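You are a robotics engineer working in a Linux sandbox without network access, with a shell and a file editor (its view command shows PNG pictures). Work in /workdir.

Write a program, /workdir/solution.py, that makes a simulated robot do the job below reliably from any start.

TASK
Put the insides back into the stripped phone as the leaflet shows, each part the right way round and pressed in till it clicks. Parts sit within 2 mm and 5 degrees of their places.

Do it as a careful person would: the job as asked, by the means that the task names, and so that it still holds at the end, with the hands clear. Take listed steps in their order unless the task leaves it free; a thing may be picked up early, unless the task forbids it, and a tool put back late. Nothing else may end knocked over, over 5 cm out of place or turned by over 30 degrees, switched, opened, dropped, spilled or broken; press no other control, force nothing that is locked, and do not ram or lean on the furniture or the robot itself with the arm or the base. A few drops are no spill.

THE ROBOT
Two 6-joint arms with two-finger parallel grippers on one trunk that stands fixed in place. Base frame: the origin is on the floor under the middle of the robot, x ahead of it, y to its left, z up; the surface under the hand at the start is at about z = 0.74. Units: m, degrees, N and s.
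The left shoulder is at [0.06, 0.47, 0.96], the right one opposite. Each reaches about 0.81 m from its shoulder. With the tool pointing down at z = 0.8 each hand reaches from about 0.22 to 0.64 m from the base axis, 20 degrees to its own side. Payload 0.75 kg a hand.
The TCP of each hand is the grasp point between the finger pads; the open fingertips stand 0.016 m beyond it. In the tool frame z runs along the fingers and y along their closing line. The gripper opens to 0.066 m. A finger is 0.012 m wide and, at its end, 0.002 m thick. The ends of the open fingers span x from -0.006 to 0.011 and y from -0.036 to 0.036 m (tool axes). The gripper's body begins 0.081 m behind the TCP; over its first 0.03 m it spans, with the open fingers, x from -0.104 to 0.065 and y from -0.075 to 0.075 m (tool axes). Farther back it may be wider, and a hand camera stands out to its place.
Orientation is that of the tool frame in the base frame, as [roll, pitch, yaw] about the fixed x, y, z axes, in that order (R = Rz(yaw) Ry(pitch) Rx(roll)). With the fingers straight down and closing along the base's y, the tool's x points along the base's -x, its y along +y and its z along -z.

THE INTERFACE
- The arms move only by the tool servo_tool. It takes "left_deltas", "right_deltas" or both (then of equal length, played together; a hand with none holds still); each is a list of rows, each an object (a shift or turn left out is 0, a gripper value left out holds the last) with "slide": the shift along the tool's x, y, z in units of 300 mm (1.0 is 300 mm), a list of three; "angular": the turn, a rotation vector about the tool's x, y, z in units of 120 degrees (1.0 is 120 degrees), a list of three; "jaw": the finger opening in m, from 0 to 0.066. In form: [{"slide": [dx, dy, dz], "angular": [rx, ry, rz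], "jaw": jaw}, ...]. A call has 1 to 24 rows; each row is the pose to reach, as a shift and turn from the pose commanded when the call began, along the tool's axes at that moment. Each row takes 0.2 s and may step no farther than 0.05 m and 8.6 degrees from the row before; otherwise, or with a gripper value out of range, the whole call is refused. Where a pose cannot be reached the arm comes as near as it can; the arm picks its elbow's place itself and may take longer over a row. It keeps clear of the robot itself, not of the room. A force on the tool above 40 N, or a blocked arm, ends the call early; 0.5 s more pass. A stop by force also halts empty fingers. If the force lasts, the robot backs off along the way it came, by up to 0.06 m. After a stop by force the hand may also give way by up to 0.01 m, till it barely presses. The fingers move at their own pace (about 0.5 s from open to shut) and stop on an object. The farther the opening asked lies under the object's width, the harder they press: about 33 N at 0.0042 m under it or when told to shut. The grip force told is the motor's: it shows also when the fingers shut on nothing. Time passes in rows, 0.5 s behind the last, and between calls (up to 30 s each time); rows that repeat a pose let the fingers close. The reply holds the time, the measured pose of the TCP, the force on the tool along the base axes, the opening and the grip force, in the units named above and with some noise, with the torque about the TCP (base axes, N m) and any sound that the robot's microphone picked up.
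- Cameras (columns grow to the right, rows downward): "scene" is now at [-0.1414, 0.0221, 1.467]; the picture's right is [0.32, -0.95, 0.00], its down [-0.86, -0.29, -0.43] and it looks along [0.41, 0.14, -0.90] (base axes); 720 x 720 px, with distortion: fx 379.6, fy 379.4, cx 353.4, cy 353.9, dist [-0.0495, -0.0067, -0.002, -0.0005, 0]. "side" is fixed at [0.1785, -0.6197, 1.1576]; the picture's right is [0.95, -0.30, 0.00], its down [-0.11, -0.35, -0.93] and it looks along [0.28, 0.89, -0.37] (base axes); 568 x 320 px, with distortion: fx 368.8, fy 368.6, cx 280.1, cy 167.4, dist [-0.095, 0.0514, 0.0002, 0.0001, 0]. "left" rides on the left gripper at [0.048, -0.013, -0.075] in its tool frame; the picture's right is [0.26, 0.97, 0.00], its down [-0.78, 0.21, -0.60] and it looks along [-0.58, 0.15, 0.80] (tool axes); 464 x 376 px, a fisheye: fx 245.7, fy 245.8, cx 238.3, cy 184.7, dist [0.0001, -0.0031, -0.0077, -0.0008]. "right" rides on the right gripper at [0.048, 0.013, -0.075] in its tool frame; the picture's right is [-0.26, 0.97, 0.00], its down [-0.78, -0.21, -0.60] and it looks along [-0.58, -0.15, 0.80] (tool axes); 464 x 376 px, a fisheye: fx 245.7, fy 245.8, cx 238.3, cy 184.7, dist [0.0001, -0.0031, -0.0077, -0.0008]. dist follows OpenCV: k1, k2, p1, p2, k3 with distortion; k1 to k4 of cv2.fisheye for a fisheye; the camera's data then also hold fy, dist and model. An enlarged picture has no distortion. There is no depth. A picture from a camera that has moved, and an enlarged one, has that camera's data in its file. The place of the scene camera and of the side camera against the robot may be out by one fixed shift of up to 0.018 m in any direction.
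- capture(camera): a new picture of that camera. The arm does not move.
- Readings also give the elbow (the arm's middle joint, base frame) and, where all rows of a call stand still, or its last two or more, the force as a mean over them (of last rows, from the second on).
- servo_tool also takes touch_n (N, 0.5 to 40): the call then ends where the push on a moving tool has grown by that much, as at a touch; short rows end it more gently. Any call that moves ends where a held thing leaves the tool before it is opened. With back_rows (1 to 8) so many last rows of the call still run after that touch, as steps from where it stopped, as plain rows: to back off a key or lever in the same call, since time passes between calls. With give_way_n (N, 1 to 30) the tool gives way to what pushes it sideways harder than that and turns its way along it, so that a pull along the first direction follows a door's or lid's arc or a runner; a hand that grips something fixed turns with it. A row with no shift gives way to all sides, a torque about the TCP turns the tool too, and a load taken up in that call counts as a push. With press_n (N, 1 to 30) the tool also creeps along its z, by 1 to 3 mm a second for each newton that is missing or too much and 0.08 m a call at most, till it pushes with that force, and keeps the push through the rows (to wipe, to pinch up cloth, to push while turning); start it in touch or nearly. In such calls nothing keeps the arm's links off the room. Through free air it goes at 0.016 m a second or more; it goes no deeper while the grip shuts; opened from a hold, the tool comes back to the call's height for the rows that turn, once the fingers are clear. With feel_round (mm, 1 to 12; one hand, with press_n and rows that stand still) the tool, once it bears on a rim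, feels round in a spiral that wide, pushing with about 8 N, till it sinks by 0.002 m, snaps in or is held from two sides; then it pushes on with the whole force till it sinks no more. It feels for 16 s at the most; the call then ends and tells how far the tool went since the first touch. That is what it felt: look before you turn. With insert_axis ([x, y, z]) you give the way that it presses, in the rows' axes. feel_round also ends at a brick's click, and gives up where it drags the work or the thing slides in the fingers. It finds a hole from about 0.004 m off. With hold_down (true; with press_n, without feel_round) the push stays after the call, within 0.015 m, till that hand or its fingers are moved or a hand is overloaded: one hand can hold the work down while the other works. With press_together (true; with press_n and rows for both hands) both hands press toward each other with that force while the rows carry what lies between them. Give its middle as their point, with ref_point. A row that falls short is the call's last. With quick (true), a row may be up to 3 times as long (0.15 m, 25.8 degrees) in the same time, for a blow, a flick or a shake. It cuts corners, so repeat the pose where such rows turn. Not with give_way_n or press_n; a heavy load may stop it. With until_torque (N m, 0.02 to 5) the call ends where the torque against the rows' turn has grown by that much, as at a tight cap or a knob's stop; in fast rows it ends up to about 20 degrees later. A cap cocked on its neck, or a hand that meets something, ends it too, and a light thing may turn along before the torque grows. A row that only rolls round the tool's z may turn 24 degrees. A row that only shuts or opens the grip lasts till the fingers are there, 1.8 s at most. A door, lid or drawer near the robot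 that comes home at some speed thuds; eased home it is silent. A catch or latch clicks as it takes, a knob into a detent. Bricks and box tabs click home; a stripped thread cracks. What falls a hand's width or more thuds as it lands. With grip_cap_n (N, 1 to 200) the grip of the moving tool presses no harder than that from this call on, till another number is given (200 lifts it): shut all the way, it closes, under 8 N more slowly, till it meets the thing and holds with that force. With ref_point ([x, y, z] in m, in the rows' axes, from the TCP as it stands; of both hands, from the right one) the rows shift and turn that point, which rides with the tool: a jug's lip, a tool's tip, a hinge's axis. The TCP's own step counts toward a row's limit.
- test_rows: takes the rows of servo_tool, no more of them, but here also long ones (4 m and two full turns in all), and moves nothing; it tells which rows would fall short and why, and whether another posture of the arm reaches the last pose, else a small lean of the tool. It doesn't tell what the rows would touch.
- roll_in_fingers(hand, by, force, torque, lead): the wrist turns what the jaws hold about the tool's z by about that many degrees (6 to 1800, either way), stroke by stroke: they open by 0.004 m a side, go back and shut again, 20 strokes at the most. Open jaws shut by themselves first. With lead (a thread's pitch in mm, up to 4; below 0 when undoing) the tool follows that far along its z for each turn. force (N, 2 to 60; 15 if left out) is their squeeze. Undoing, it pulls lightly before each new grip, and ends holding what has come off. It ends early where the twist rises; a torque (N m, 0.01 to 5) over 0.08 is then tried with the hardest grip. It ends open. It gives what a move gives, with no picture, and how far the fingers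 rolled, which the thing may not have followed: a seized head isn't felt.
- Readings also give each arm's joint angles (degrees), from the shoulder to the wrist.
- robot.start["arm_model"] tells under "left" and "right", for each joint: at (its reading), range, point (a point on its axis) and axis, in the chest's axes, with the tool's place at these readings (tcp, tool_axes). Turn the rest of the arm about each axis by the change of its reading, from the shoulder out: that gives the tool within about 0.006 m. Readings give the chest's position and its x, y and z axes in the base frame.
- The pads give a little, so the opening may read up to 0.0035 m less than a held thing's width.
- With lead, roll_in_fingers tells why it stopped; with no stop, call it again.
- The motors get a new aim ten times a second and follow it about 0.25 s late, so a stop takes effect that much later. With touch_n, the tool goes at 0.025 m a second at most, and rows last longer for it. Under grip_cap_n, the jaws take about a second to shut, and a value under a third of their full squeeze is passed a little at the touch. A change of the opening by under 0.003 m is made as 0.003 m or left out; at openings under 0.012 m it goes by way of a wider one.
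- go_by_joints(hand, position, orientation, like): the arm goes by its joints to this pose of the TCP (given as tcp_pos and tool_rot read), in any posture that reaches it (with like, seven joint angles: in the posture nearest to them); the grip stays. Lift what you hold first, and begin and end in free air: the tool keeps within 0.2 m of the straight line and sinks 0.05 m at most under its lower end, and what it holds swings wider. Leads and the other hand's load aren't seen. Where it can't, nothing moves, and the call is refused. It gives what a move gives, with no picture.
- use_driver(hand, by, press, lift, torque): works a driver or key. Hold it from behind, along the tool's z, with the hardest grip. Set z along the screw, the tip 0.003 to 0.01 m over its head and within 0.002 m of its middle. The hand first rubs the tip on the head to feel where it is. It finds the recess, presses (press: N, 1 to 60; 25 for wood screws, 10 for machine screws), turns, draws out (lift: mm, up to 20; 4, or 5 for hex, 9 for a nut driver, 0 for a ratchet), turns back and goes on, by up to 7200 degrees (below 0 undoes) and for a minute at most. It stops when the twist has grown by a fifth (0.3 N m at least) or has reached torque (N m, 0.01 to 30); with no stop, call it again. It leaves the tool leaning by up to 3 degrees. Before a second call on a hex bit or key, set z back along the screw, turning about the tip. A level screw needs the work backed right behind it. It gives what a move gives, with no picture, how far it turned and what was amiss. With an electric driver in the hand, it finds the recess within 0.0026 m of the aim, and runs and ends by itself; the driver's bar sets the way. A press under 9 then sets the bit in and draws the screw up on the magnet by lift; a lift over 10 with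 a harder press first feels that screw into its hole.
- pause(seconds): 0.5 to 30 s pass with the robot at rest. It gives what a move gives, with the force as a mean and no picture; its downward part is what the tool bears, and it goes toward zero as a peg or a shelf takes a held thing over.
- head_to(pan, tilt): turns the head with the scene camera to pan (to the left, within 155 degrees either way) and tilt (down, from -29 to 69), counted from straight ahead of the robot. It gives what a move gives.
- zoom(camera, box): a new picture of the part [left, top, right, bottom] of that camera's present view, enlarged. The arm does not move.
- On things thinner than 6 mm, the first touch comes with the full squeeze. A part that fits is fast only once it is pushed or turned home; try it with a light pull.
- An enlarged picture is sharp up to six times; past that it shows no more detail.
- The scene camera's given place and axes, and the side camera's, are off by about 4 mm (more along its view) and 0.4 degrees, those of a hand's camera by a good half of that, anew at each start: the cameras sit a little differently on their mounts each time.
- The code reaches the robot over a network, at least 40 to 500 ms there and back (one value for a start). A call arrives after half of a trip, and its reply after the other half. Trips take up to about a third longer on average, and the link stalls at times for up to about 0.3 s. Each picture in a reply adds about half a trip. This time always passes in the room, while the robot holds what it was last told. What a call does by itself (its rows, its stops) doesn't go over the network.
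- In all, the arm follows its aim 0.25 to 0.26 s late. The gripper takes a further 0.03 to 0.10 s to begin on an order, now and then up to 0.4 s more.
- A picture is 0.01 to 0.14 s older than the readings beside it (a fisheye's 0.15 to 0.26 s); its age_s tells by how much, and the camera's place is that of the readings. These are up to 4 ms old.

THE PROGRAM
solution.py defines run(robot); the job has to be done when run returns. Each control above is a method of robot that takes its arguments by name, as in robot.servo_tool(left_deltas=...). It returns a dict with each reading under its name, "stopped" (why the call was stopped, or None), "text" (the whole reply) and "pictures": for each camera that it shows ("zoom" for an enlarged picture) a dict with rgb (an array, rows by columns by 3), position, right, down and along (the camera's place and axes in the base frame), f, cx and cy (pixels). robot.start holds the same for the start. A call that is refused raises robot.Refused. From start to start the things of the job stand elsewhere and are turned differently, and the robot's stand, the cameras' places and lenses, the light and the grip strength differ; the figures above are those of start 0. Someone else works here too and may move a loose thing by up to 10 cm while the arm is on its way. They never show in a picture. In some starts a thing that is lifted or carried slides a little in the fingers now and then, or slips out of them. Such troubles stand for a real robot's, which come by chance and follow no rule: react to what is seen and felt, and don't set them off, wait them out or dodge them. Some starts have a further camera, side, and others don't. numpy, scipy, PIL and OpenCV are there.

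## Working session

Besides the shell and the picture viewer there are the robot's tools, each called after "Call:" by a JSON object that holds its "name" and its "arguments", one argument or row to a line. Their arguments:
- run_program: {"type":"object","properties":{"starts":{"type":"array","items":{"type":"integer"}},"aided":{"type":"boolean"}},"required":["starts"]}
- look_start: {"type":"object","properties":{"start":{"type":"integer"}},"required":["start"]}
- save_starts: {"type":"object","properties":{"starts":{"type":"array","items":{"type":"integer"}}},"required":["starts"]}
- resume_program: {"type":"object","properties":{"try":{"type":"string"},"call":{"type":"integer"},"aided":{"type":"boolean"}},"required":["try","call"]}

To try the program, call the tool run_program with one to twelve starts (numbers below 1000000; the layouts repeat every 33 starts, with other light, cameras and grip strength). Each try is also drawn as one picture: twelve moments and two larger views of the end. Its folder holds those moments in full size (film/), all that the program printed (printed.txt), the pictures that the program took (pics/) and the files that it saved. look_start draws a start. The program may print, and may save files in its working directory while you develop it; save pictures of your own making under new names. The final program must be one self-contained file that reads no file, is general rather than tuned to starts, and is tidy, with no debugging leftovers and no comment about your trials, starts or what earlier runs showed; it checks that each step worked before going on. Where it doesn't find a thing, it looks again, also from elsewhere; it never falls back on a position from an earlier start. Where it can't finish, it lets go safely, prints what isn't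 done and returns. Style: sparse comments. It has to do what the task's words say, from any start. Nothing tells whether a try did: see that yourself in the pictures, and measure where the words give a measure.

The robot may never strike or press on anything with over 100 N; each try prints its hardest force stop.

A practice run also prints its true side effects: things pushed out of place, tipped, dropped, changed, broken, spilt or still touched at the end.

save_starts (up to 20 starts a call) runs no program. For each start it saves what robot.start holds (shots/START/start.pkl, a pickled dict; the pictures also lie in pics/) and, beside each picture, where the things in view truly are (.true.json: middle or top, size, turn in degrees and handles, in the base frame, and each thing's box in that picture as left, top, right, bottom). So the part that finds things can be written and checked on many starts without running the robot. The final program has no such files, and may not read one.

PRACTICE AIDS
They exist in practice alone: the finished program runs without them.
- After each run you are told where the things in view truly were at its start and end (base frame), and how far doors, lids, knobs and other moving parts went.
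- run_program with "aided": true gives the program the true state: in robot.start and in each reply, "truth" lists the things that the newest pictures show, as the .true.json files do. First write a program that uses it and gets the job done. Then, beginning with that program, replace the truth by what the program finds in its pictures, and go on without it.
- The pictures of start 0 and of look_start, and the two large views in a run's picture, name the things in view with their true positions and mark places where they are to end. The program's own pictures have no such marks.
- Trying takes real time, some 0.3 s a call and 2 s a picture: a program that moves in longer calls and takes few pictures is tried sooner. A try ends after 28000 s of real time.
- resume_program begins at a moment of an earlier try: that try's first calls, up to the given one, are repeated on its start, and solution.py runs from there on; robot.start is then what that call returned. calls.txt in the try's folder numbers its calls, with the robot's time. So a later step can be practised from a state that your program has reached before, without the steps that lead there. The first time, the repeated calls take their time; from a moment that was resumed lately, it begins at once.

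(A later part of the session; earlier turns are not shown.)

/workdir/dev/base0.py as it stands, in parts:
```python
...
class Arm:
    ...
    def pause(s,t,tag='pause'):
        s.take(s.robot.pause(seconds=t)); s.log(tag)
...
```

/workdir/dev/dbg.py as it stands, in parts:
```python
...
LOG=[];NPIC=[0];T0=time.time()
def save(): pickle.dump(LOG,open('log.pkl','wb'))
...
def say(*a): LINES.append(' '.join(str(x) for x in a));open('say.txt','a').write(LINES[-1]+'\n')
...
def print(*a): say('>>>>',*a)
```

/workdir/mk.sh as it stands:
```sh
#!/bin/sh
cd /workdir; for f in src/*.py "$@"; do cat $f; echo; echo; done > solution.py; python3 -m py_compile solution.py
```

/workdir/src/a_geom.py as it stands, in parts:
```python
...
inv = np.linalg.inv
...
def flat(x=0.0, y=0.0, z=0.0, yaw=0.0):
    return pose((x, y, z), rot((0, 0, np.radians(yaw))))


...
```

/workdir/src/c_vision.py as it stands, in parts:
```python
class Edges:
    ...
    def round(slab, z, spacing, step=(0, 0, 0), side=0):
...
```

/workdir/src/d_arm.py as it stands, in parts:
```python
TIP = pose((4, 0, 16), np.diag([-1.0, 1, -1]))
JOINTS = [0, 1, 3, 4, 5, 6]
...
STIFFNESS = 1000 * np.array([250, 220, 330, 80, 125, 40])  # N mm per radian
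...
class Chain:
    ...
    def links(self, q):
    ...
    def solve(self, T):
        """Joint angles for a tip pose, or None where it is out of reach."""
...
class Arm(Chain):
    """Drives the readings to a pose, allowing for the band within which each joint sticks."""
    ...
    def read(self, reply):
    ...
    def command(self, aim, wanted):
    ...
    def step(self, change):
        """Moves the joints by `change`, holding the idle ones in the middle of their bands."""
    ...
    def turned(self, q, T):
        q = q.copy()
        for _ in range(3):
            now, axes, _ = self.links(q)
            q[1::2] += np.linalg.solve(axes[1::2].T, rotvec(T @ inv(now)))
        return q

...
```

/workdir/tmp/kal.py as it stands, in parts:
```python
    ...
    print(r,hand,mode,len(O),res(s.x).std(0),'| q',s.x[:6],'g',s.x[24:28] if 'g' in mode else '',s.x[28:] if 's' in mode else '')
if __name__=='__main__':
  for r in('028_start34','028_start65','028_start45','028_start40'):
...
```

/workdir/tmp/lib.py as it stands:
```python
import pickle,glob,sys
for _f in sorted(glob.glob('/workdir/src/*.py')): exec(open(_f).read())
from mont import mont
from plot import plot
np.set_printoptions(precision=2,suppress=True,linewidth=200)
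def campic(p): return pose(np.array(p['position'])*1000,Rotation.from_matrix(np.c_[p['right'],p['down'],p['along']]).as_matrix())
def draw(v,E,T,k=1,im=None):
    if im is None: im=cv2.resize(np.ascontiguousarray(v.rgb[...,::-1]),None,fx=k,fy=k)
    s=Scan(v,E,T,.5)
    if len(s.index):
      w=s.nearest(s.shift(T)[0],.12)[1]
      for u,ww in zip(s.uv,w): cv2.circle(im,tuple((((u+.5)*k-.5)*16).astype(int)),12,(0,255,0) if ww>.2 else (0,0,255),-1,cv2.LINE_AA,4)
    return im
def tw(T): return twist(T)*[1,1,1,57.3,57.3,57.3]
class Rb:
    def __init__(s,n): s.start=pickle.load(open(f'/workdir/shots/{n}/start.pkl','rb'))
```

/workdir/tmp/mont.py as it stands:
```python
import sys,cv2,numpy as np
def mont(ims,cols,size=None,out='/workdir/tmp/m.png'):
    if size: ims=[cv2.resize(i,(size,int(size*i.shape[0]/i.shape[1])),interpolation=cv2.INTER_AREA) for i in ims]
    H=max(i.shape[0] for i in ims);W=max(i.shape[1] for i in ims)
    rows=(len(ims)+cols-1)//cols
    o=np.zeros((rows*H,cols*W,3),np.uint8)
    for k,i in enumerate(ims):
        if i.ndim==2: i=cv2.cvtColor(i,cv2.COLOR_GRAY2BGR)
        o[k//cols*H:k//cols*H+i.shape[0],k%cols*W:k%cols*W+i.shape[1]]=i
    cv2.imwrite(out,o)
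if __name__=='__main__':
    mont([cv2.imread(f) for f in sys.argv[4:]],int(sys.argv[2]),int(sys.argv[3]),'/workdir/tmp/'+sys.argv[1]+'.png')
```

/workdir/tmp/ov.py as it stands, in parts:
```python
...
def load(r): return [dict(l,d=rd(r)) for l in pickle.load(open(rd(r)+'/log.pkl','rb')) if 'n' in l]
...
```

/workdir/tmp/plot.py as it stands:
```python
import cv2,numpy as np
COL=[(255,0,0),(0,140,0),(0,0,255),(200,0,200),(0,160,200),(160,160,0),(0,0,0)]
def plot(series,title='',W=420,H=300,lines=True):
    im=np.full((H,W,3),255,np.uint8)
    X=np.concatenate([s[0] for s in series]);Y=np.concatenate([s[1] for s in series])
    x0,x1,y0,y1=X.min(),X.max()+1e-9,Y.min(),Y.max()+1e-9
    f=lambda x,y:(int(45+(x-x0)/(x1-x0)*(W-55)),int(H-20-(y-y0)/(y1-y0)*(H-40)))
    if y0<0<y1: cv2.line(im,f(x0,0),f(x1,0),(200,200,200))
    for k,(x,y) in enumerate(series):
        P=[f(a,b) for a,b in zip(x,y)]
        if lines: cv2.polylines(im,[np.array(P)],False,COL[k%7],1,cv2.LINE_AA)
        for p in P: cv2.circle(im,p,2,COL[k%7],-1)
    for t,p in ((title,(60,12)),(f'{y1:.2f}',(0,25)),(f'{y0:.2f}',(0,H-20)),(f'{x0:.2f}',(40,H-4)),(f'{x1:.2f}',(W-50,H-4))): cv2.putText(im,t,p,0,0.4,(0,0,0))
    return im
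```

Call:
{"name": "run_program", "arguments": {
  "starts": [50,63],
  "aided": true
}}

```text
start 50: the program ran to its end; ended at 1015 s after 1108 calls; force stops 0; side effects: none; picture: runs/031_start50/film.png
truly, at the start (base frame, m): main board middle [0.36, 0.266, 0.761], turned -98.0 degrees; charging board middle [0.35, -0.058, 0.761], turned -93.0 degrees; earpiece middle [0.372, 0.351, 0.762], turned -98.0 degrees; front camera middle [0.367, 0.316, 0.762], turned -98.0 degrees; main camera middle [0.28, 0.268, 0.763], turned -98.0 degrees; wide camera middle [0.292, 0.358, 0.763], turned -98.0 degrees; zoom camera middle [0.286, 0.313, 0.763], turned -8.0 degrees; loudspeaker middle [0.27, -0.057, 0.761], turned -93.0 degrees; vibration motor middle [0.268, -0.102, 0.761], turned -3.0 degrees; phone battery middle [0.346, -0.132, 0.762], turned -93.0 degrees; board shield middle [0.439, 0.255, 0.76], turned -98.0 degrees; speaker cover middle [0.265, -0.146, 0.76], turned -93.0 degrees; charging coil middle [0.449, 0.324, 0.76], turned -98.0 degrees; stripped phone frame middle [0.362, 0.093, 0.77], turned -95.0 degrees; short parts rest middle [0.313, -0.104, 0.753], turned -93.0 degrees; long parts rest middle [0.365, 0.302, 0.753], turned -98.0 degrees
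truly, at the end (base frame, m): main board middle [0.36, 0.266, 0.761], turned -98.0 degrees; charging board middle [0.35, -0.058, 0.761], turned -93.0 degrees; earpiece middle [0.372, 0.351, 0.762], turned -98.0 degrees; front camera middle [0.367, 0.316, 0.762], turned -98.0 degrees; main camera middle [0.28, 0.268, 0.763], turned -98.0 degrees; wide camera middle [0.292, 0.358, 0.763], turned -98.0 degrees; zoom camera middle [0.286, 0.313, 0.763], turned -8.0 degrees; loudspeaker middle [0.27, -0.057, 0.761], turned -93.0 degrees; vibration motor middle [0.268, -0.102, 0.761], turned -3.0 degrees; phone battery middle [0.346, -0.132, 0.762], turned -93.0 degrees; board shield middle [0.439, 0.255, 0.76], turned -98.0 degrees; speaker cover middle [0.265, -0.146, 0.76], turned -93.0 degrees; charging coil middle [0.449, 0.324, 0.76], turned -98.0 degrees; docked phone middle [0.429, -0.49, 0.781], turned -95.0 degrees; yellow slim plug middle [0.297, -0.434, 0.75], turned -95.0 degrees; docked phone middle [0.436, -0.4, 0.781], turned -95.0 degrees

start 63: the program ran to its end; ended at 1135 s after 1108 calls; force stops 0; side effects: none; picture: runs/031_start63/film.png
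truly, at the start (base frame, m): main board middle [0.543, 0.317, 0.748], turned -88.0 degrees; charging board middle [0.582, -0.034, 0.748], turned -84.0 degrees; earpiece middle [0.539, 0.403, 0.748], turned -88.0 degrees; main camera middle [0.463, 0.305, 0.749], turned -88.0 degrees; wide camera middle [0.46, 0.395, 0.749], turned -88.0 degrees; zoom camera middle [0.461, 0.35, 0.749], turned 2.0 degrees; loudspeaker middle [0.503, -0.046, 0.748], turned -84.0 degrees; vibration motor middle [0.508, -0.091, 0.748], turned 6.0 degrees; phone battery middle [0.591, -0.108, 0.748], turned -84.0 degrees; board shield middle [0.623, 0.321, 0.747], turned -88.0 degrees; speaker cover middle [0.513, -0.135, 0.747], turned -84.0 degrees; charging coil middle [0.62, 0.391, 0.747], turned -88.0 degrees; short parts rest middle [0.553, -0.086, 0.739], turned -84.0 degrees; stripped phone frame middle [0.562, 0.133, 0.757], turned -88.0 degrees; long parts rest middle [0.541, 0.353, 0.739], turned -88.0 degrees; green lead middle [0.447, -0.301, 0.735]
truly, at the end (base frame, m): main board middle [0.543, 0.317, 0.748], turned -88.0 degrees; charging board middle [0.582, -0.034, 0.748], turned -84.0 degrees; earpiece middle [0.539, 0.403, 0.748], turned -88.0 degrees; main camera middle [0.463, 0.305, 0.749], turned -88.0 degrees; wide camera middle [0.46, 0.395, 0.749], turned -88.0 degrees; zoom camera middle [0.461, 0.35, 0.749], turned 2.0 degrees; loudspeaker middle [0.503, -0.046, 0.748], turned -84.0 degrees; vibration motor middle [0.508, -0.091, 0.748], turned 6.0 degrees; phone battery middle [0.591, -0.108, 0.748], turned -84.0 degrees; board shield middle [0.623, 0.321, 0.747], turned -88.0 degrees; speaker cover middle [0.513, -0.135, 0.747], turned -84.0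 degrees; charging coil middle [0.62, 0.391, 0.747], turned -88.0 degrees; yellow lead middle [0.452, -0.446, 0.735]; green lead middle [0.447, -0.301, 0.735]; yellow wide plug middle [0.565, -0.487, 0.737], turned -88.0 degrees; yellow slim plug middle [0.561, -0.397, 0.737], turned -88.0 degrees
```

```bash
cd /workdir/tmp && cat > fr.py <<'EOF'
from lib import *
def scat(panels,cols,size=230):
    ims=[]
    for title,xr,yr,series in panels:
        im=np.full((size,size,3),255,np.uint8)
        for k in np.linspace(-1,1,9):
            c=(150,)*3 if k==0 else (230,)*3;p=int((k+1)/2*(size-1));cv2.line(im,(p,0),(p,size),c);cv2.line(im,(0,p),(size,p),c)
        for (x,y),c in zip(series,((200,0,0),(0,160,0),(0,0,220),(0,0,0))):
            for a,b in zip(x,y): cv2.circle(im,(int((a/xr+1)/2*size),int((1-b/yr)/2*size)),1,c,-1)
        cv2.putText(im,f'{title} x{xr} y{yr}',(3,12),0,.4,(0,0,0));ims.append(im)
    ims+=[255+0*ims[0]]*(-len(ims)%cols)
    cv2.imwrite('m.png',np.vstack([np.hstack(ims[i:i+cols]) for i in range(0,len(ims),cols)]))
D={(s,h):[l for l in pickle.load(open(f'../runs/031_start{s}/log.pkl','rb')) if l.get('hand')==h] for s in(50,63) for h in('left','right')}
if __name__=='__main__':
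  P=[]
  for (s,h),L in D.items():
    for j,xr in enumerate((.6,3,2,.8,1.6,.8)):
        S=[]
        for R in(480,555,578):
            M=[l for l in L if l['tag'] in((R,'tr'),(R,'rot')) and (j in(3,5) or l['tag'][1]=='tr')]
            S.append(np.degrees([[l['aim'][j]-l['q0'][j],l['q'][j]-l['q0'][j]] for l in M]).T)
        P.append((f'{s}{h[0]} j{j}',xr,xr/2,S))
    print(s,h,'pause max',np.degrees(np.abs([l['q']-l['q0'] for l in L if l['tag'][1]=='pause']).max(0)))
    if h=='left':
      for t in('j0','j0.001','j0.02','j0.1','s0','s0.001','s0.02','s0.1'):
        M=[l for l in L if l['tag'][1]==t];print('  ',t,np.std([l['F'][:3] for l in M],0),np.degrees(np.std([l['q'] for l in M],0)))
  scat(P,6)
EOF
python3 fr.py
```

```text
50 left pause max [0.12 0.35 1.26 0.2  0.83 0.3 ]
   j0 [0.33 0.53 0.54] [0. 0. 0. 0. 0. 0.]
   j0.001 [0.4  0.48 0.39] [0. 0. 0. 0. 0. 0.]
   j0.02 [0.48 0.39 0.49] [0. 0. 0. 0. 0. 0.]
   j0.1 [0.49 0.47 0.26] [0. 0. 0. 0. 0. 0.]
   s0 [0.4  0.35 0.51] [0. 0. 0. 0. 0. 0.]
   s0.001 [0.48 0.53 0.47] [0. 0. 0. 0. 0. 0.]
   s0.02 [0.65 0.27 0.44] [0. 0. 0. 0. 0. 0.]
   s0.1 [2.95 1.14 0.84] [0.   0.05 0.1  0.   0.05 0.  ]
50 right pause max [0.08 0.13 0.17 0.02 0.07 0.09]
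63 left pause max [0.07 0.21 0.44 0.11 0.34 0.13]
   j0 [0.38 0.47 0.55] [0. 0. 0. 0. 0. 0.]
   j0.001 [0.37 0.32 0.38] [0.   0.   0.01 0.   0.01 0.  ]
   j0.02 [0.37 0.27 0.41] [0. 0. 0. 0. 0. 0.]
   j0.1 [0.51 0.61 0.53] [0. 0. 0. 0. 0. 0.]
   s0 [0.5  0.55 0.47] [0. 0. 0. 0. 0. 0.]
   s0.001 [0.44 0.56 0.64] [0. 0. 0. 0. 0. 0.]
   s0.02 [3.8  1.27 0.87] [0.   0.05 0.11 0.01 0.08 0.02]
   s0.1 [2.47 0.48 0.5 ] [0.   0.06 0.26 0.01 0.13 0.  ]
63 right pause max [0.06 0.08 0.35 0.18 0.16 0.07]
```

View /workdir/tmp/m.png

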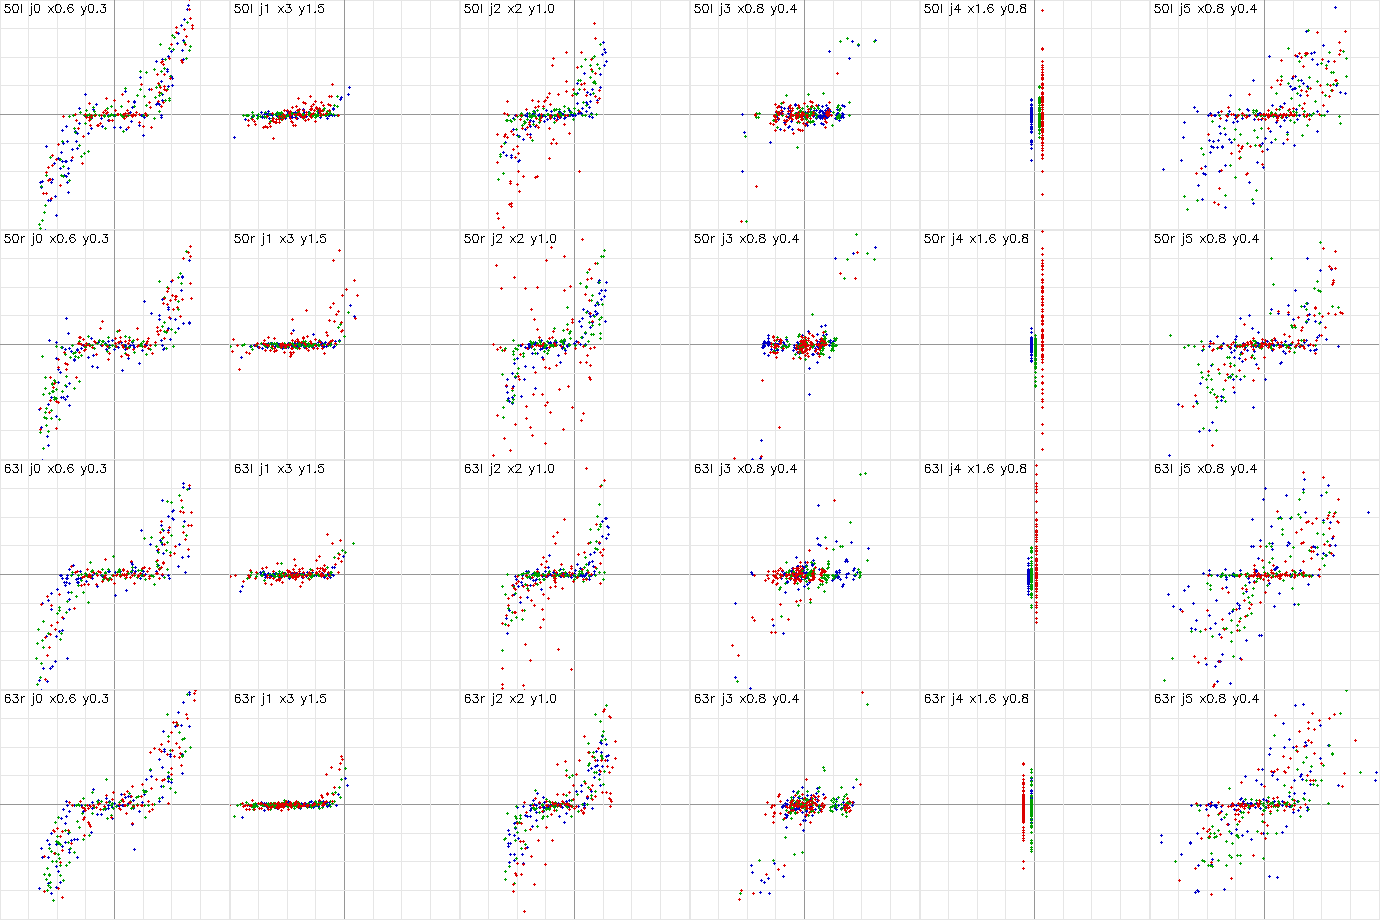

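```bash
cd /workdir && cat > dev/e11.py <<'EOF'
def run(robot):
    A=Arm(robot,'left');R=578
    T=flat(60+R*.98,A.shoulder[1]*(1-R*.2/470),850,0)
    for _ in range(2): A.step(A.solve(T)-A.q)
    def test(tag,f):
        A.step(A.solve(T)-A.q);A.command(A.q-A.sag,np.zeros(6));A.read(robot.pause(seconds=1));a=A.aim.copy();F=[];Q=[];t=A.reply['t']
        for k in range(24):
            A.command(f(a,(k+1)%2),np.zeros(6));F.append(np.r_[A.force,10*np.array(A.reply['left_moment'])]);Q.append(np.degrees(A.q))
        LOG.append((tag,F,Q));say(tag,np.std(F,0),np.std(Q,0),round((A.reply['t']-t)/24,2))
    for s in (.1,.2,.4,.7,1.2,2): test(f'y{s}',lambda a,k:A.turned(a+[s/590*k,0,0,0,0,0],A.links(a)[0]))
    for s in (.5,1,2,4): test(f'z{s}',lambda a,k:A.solve(flat(z=s*k)@A.links(a)[0]))
    for s in (.01,.03,.06,.1,.2,.4): test(f'roll{s}',lambda a,k:a+np.radians([0,0,0,0,0,s*k]))
    for s in (.02,.05,.1,.2): test(f'wrist{s}',lambda a,k:a+np.radians([0,0,0,0,s*k,0]))
    save()
EOF
./mk.sh dev/dbg.py dev/e11.py
```

```text
(no output)
```

Call:
{"name": "run_program", "arguments": {
  "starts": [63],
  "aided": true
}}

```text
start 63: the program ran to its end; ended at 508 s after 542 calls; force stops 0; side effects: none; picture: runs/032_start63/film.png
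truly, at the start (base frame, m): main board middle [0.543, 0.317, 0.748], turned -88.0 degrees; charging board middle [0.582, -0.034, 0.748], turned -84.0 degrees; earpiece middle [0.539, 0.403, 0.748], turned -88.0 degrees; main camera middle [0.463, 0.305, 0.749], turned -88.0 degrees; wide camera middle [0.46, 0.395, 0.749], turned -88.0 degrees; zoom camera middle [0.461, 0.35, 0.749], turned 2.0 degrees; loudspeaker middle [0.503, -0.046, 0.748], turned -84.0 degrees; vibration motor middle [0.508, -0.091, 0.748], turned 6.0 degrees; phone battery middle [0.591, -0.108, 0.748], turned -84.0 degrees; board shield middle [0.623, 0.321, 0.747], turned -88.0 degrees; speaker cover middle [0.513, -0.135, 0.747], turned -84.0 degrees; charging coil middle [0.62, 0.391, 0.747], turned -88.0 degrees; short parts rest middle [0.553, -0.086, 0.739], turned -84.0 degrees; stripped phone frame middle [0.562, 0.133, 0.757], turned -88.0 degrees; long parts rest middle [0.541, 0.353, 0.739], turned -88.0 degrees; green lead middle [0.447, -0.301, 0.735]
truly, at the end (base frame, m): main board middle [0.543, 0.317, 0.748], turned -88.0 degrees; charging board middle [0.582, -0.034, 0.748], turned -84.0 degrees; earpiece middle [0.539, 0.403, 0.748], turned -88.0 degrees; main camera middle [0.463, 0.305, 0.749], turned -88.0 degrees; wide camera middle [0.46, 0.395, 0.749], turned -88.0 degrees; zoom camera middle [0.461, 0.35, 0.749], turned 2.0 degrees; loudspeaker middle [0.503, -0.046, 0.748], turned -84.0 degrees; vibration motor middle [0.508, -0.091, 0.748], turned 6.0 degrees; phone battery middle [0.591, -0.108, 0.748], turned -84.0 degrees; board shield middle [0.623, 0.321, 0.747], turned -88.0 degrees; speaker cover middle [0.513, -0.135, 0.747], turned -84.0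 degrees; charging coil middle [0.62, 0.391, 0.747], turned -88.0 degrees; long parts rest middle [0.541, 0.353, 0.739], turned -88.0 degrees; leaflet middle [0.824, 0.245, 0.863], turned -83.0 degrees; stripped phone frame middle [0.562, 0.133, 0.757], turned -88.0 degrees; short parts rest middle [0.553, -0.086, 0.739], turned -84.0 degrees
```

```bash
cd /workdir && sed 's/  */ /g;s/\[ /[/g;s/ \]/]/g' runs/032_start63/say.txt | cut -c1-170
```

```text
y0.1 [0.47 0.43 0.44 0.2 0.19 0.18] [0. 0. 0. 0. 0. 0.] 0.9
y0.2 [0.48 0.46 0.47 0.19 0.2 0.23] [0. 0. 0. 0. 0. 0.] 0.91
y0.4 [0.48 0.44 0.53 0.21 0.16 0.21] [0. 0. 0. 0. 0. 0.] 0.9
y0.7 [1.95 0.67 0.51 0.22 0.42 0.17] [0. 0.01 0.02 0. 0.02 0.] 0.91
y1.2 [0.44 0.6 0.67 0.22 0.24 0.22] [0. 0. 0. 0. 0. 0.] 0.91
y2 [2.27 0.6 0.55 0.24 0.34 0.16] [0.01 0.01 0.03 0. 0.01 0.01] 0.9
z0.5 [0.45 0.37 0.52 0.17 0.24 0.17] [0. 0. 0. 0. 0. 0.] 0.9
z1 [0.68 0.48 0.39 0.15 0.21 0.11] [0. 0. 0. 0. 0. 0.] 0.9
z2 [2.15 0.74 0.6 0.31 0.74 0.15] [0. 0.01 0.03 0. 0.03 0.] 0.91
z4 [3.17 0.88 0.79 0.19 0.83 0.19] [0.01 0.02 0.14 0.02 0.13 0.] 0.91
roll0.01 [0.58 0.35 0.51 0.17 0.17 0.2] [0. 0. 0. 0. 0. 0.] 0.9
roll0.03 [0.42 0.43 0.42 0.22 0.24 0.24] [0. 0. 0. 0. 0. 0.] 0.91
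roll0.06 [0.4 0.53 0.49 0.16 0.2 0.19] [0. 0. 0. 0. 0. 0.] 0.9
roll0.1 [0.57 0.44 0.54 0.19 0.21 0.15] [0. 0. 0. 0. 0. 0.] 0.9
roll0.2 [0.55 0.55 0.45 0.17 0.21 0.2] [0. 0. 0. 0. 0. 0.] 0.9
roll0.4 [1.4 0.51 0.47 0.26 0.44 0.23] [0.01 0.01 0.02 0.08 0.03 0.1] 0.91
wrist0.02 [0.44 0.41 0.43 0.21 0.22 0.23] [0. 0. 0.01 0. 0.01 0.] 0.9
wrist0.05 [0.34 0.6 0.47 0.15 0.23 0.13] [0. 0. 0. 0.01 0. 0.] 0.9
wrist0.1 [1.11 0.59 0.44 0.2 0.33 0.19] [0.01 0. 0. 0.03 0. 0.] 0.9
wrist0.2 [2.26 0.71 0.61 0.22 0.48 0.18] [0. 0.01 0.07 0.01 0.04 0.] 0.9
```

```bash
cd /workdir/tmp && python3 -c "
from lib import *
np.set_printoptions(precision=1)
for tag,F,Q in pickle.load(open('../runs/032_start63/log.pkl','rb')):
    F=np.array(F);print(tag,'alt',np.round(F[::2].mean(0)-F[1::2].mean(0),2).tolist(),F[:,0] if F[:,0].std()>.65 else '')
" | sed 's/  */ /g'
```

```text
y0.1 alt [0.11, 0.12, -0.1, -0.16, -0.06, -0.03] 
y0.2 alt [-0.18, -0.17, 0.15, 0.05, -0.02, -0.05] 
y0.4 alt [-0.21, -0.05, -0.12, 0.01, 0.01, 0.04] 
y0.7 alt [-3.42, 0.67, -0.34, -0.21, -0.65, -0.18] [6.1 5.6 2.3 5.7 1.3 6. 2.7 5.5 1.9 5.1 2.8 6.1 1.9 6.6 1.9 6.1 3. 6.5 1.2 5.3 1.6 5.3 2.3 6.3]
y1.2 alt [0.09, -0.48, -0.07, -0.07, -0.04, -0.08] 
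y2 alt [3.36, -0.49, 0.38, 0.18, 0.26, 0.02] [-8.2 -5.5 -4.8 -5.2 -1.2 -5.6 -1.6 -5.3 -1.5 -5.3 -1.5 -5.7 -1.2 -5. -0.8 -5.7 -1.8 -5.5 -0.7 -5.1 -0.8 -5.3 -0.4 -5.6]
z0.5 alt [-0.06, 0.04, -0.06, 0.01, 0.02, 0.04] 
z1 alt [0.35, -0.48, 0.1, -0.06, 0.06, -0.02] [-0.3 -1.6 -0.3 0.4 1. -1.7 -0.8 -0.8 0.5 -1. -1.8 0.4 -0.3 -1.1 -0.8 -0.5 -0.5 -1.4 -0.3 -0.7 -0.4 -0.7 -0.9 -0.4]
z2 alt [-3.84, 1.08, -0.83, -0.38, -1.42, 0.01] [-3. 5.3 1.9 5.2 1.6 4.3 1.4 4.9 1.6 4.7 1.7 4.7 1. 4.3 2.2 5.5 0.6 5.2 1.3 5.1 0.9 4.6 1.7 5.2]
z4 alt [-3.86, 0.67, -1.01, -0.13, -1.58, -0.08] [-4.9 1.4 -3.2 0.9 -3.3 -0.6 -0.6 3.8 -0.4 0.4 3.5 5.3 -0.2 2. -4.4 -0.7 0. 4.8 -5.3 6.2 1.3 0.2 -4.7 0.4]
roll0.01 alt [0.12, 0.1, 0.09, 0.08, -0.01, 0.02] 
roll0.03 alt [0.2, -0.08, 0.05, 0.0, -0.1, 0.17] 
roll0.06 alt [0.08, -0.33, 0.22, 0.08, -0.07, 0.02] 
roll0.1 alt [-0.04, -0.04, 0.13, 0.2, 0.01, -0.12] 
roll0.2 alt [-0.02, -0.02, -0.32, 0.02, -0.09, 0.08] 
roll0.4 alt [-0.36, 0.04, -0.11, -0.21, -0.29, 0.02] [ 0.1 2.5 3.2 3.3 -1.2 4.6 4.1 3.6 4.5 3.8 4.1 4.9 3.9 3.8 4. 3.9 4.7 3.8 5.2 3.4 4. 4.2 4.7 3.8]
wrist0.02 alt [-0.27, 0.01, -0.04, 0.05, 0.01, -0.12] 
wrist0.05 alt [-0.23, -0.23, 0.02, -0.07, 0.0, -0.04] 
wrist0.1 alt [-0.75, 0.27, 0.06, -0.04, -0.13, -0.04] [-0.2 4.1 5.1 5. 4.5 5.7 3.5 5. 5.1 4.6 4.4 5.1 5.4 4.6 4.3 4.8 3.9 5.5 3.8 4.9 4.2 4.6 5. 4.1]
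wrist0.2 alt [4.29, -0.84, 0.57, 0.23, 0.77, -0.01] [ 3. -3.6 0.1 -3.1 0.9 -2.6 1.2 -4.5 -0.5 -3.3 0.9 -4.1 0.5 -3.1 1. -4.5 0.5 -3.4 0.7 -3.9 -0.1 -3.3 1.1 -2.8]
```

```bash
cd /workdir && cat > dev/e12.py <<'EOF'
def run(robot):
    A=Arm(robot,'left');R=560
    T=flat(60+R*.98,A.shoulder[1]*(1-R*.2/470),850,0)
    for _ in range(2): A.step(A.solve(T)-A.q)
    for j,s in enumerate((.015,.04,.025,.015,.015,.025)):
        A.step(A.solve(T)-A.q);A.command(A.q-A.sag,np.zeros(6));A.read(robot.pause(seconds=1));a=A.aim.copy();M=[]
        for k in range(70):
            A.command(a+np.radians(s*k)*np.eye(6)[j],np.zeros(6));M.append((A.aim,A.q,np.r_[A.force,A.reply['left_moment']],A.angles[JOINTS]))
        LOG.append(np.array(M))
    save()
EOF
./mk.sh dev/dbg.py dev/e12.py; cat tmp/plot.py
```

```text
import cv2,numpy as np
COL=[(255,0,0),(0,140,0),(0,0,255),(200,0,200),(0,160,200),(160,160,0),(0,0,0)]
def plot(series,title='',W=420,H=300,lines=True):
    im=np.full((H,W,3),255,np.uint8)
    X=np.concatenate([s[0] for s in series]);Y=np.concatenate([s[1] for s in series])
    x0,x1,y0,y1=X.min(),X.max()+1e-9,Y.min(),Y.max()+1e-9
    f=lambda x,y:(int(45+(x-x0)/(x1-x0)*(W-55)),int(H-20-(y-y0)/(y1-y0)*(H-40)))
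    if y0<0<y1: cv2.line(im,f(x0,0),f(x1,0),(200,200,200))
    for k,(x,y) in enumerate(series):
        P=[f(a,b) for a,b in zip(x,y)]
        if lines: cv2.polylines(im,[np.array(P)],False,COL[k%7],1,cv2.LINE_AA)
        for p in P: cv2.circle(im,p,2,COL[k%7],-1)
    for t,p in ((title,(60,12)),(f'{y1:.2f}',(0,25)),(f'{y0:.2f}',(0,H-20)),(f'{x0:.2f}',(40,H-4)),(f'{x1:.2f}',(W-50,H-4))): cv2.putText(im,t,p,0,0.4,(0,0,0))
    return im
```

Call:
{"name": "run_program", "arguments": {
  "starts": [63],
  "aided": true
}}

```text
start 63: the program ran to its end; ended at 403 s after 440 calls; force stops 0; side effects: none; picture: runs/033_start63/film.png
truly, at the start (base frame, m): main board middle [0.543, 0.317, 0.748], turned -88.0 degrees; charging board middle [0.582, -0.034, 0.748], turned -84.0 degrees; earpiece middle [0.539, 0.403, 0.748], turned -88.0 degrees; main camera middle [0.463, 0.305, 0.749], turned -88.0 degrees; wide camera middle [0.46, 0.395, 0.749], turned -88.0 degrees; zoom camera middle [0.461, 0.35, 0.749], turned 2.0 degrees; loudspeaker middle [0.503, -0.046, 0.748], turned -84.0 degrees; vibration motor middle [0.508, -0.091, 0.748], turned 6.0 degrees; phone battery middle [0.591, -0.108, 0.748], turned -84.0 degrees; board shield middle [0.623, 0.321, 0.747], turned -88.0 degrees; speaker cover middle [0.513, -0.135, 0.747], turned -84.0 degrees; charging coil middle [0.62, 0.391, 0.747], turned -88.0 degrees; short parts rest middle [0.553, -0.086, 0.739], turned -84.0 degrees; stripped phone frame middle [0.562, 0.133, 0.757], turned -88.0 degrees; long parts rest middle [0.541, 0.353, 0.739], turned -88.0 degrees; green lead middle [0.447, -0.301, 0.735]
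truly, at the end (base frame, m): main board middle [0.543, 0.317, 0.748], turned -88.0 degrees; charging board middle [0.582, -0.034, 0.748], turned -84.0 degrees; earpiece middle [0.539, 0.403, 0.748], turned -88.0 degrees; main camera middle [0.463, 0.305, 0.749], turned -88.0 degrees; wide camera middle [0.46, 0.395, 0.749], turned -88.0 degrees; zoom camera middle [0.461, 0.35, 0.749], turned 2.0 degrees; loudspeaker middle [0.503, -0.046, 0.748], turned -84.0 degrees; vibration motor middle [0.508, -0.091, 0.748], turned 6.0 degrees; phone battery middle [0.591, -0.108, 0.748], turned -84.0 degrees; board shield middle [0.623, 0.321, 0.747], turned -88.0 degrees; speaker cover middle [0.513, -0.135, 0.747], turned -84.0 degrees; charging coil middle [0.62, 0.391, 0.747], turned -88.0 degrees; long parts rest middle [0.541, 0.353, 0.739], turned -88.0 degrees; leaflet middle [0.824, 0.245, 0.863], turned -83.0 degrees; stripped phone frame middle [0.562, 0.133, 0.757], turned -88.0 degrees; short parts rest middle [0.553, -0.086, 0.739], turned -84.0 degrees
```

```bash
cd /workdir/tmp && cat > fr2.py <<'EOF'
from fr import *
A=Arm(Rb(0),'left');P=[]
def tau(q,F):
    T,ax,pt=A.links(q);p=(T@inv(TIP))[:3,3];return np.cross(ax,p-pt)@F[:3]/1000+ax@F[3:]
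for j,M in enumerate(pickle.load(open('../runs/033_start63/log.pkl','rb'))):
    t=np.array([tau(m[1],m[2]) for m in M]);x=np.linspace(-1,1,len(M))
    for k in range(6):
        yr=(1.2,3,2,1.2,1.2,2)[k] if k==j else .5
        P.append((f'ramp{j} j{k}',1,yr,[(x,np.degrees(M[:,0,k]-M[0,0,k])-yr*.7*(k==j)),(x,np.degrees(M[:,1,k]-M[0,1,k])-yr*.7*(k==j)),(x,np.degrees(t[:,k]*1000/STIFFNESS[k]))]))
scat(P,6,225)
EOF
python3 fr2.py
```

```text
(no output)
```

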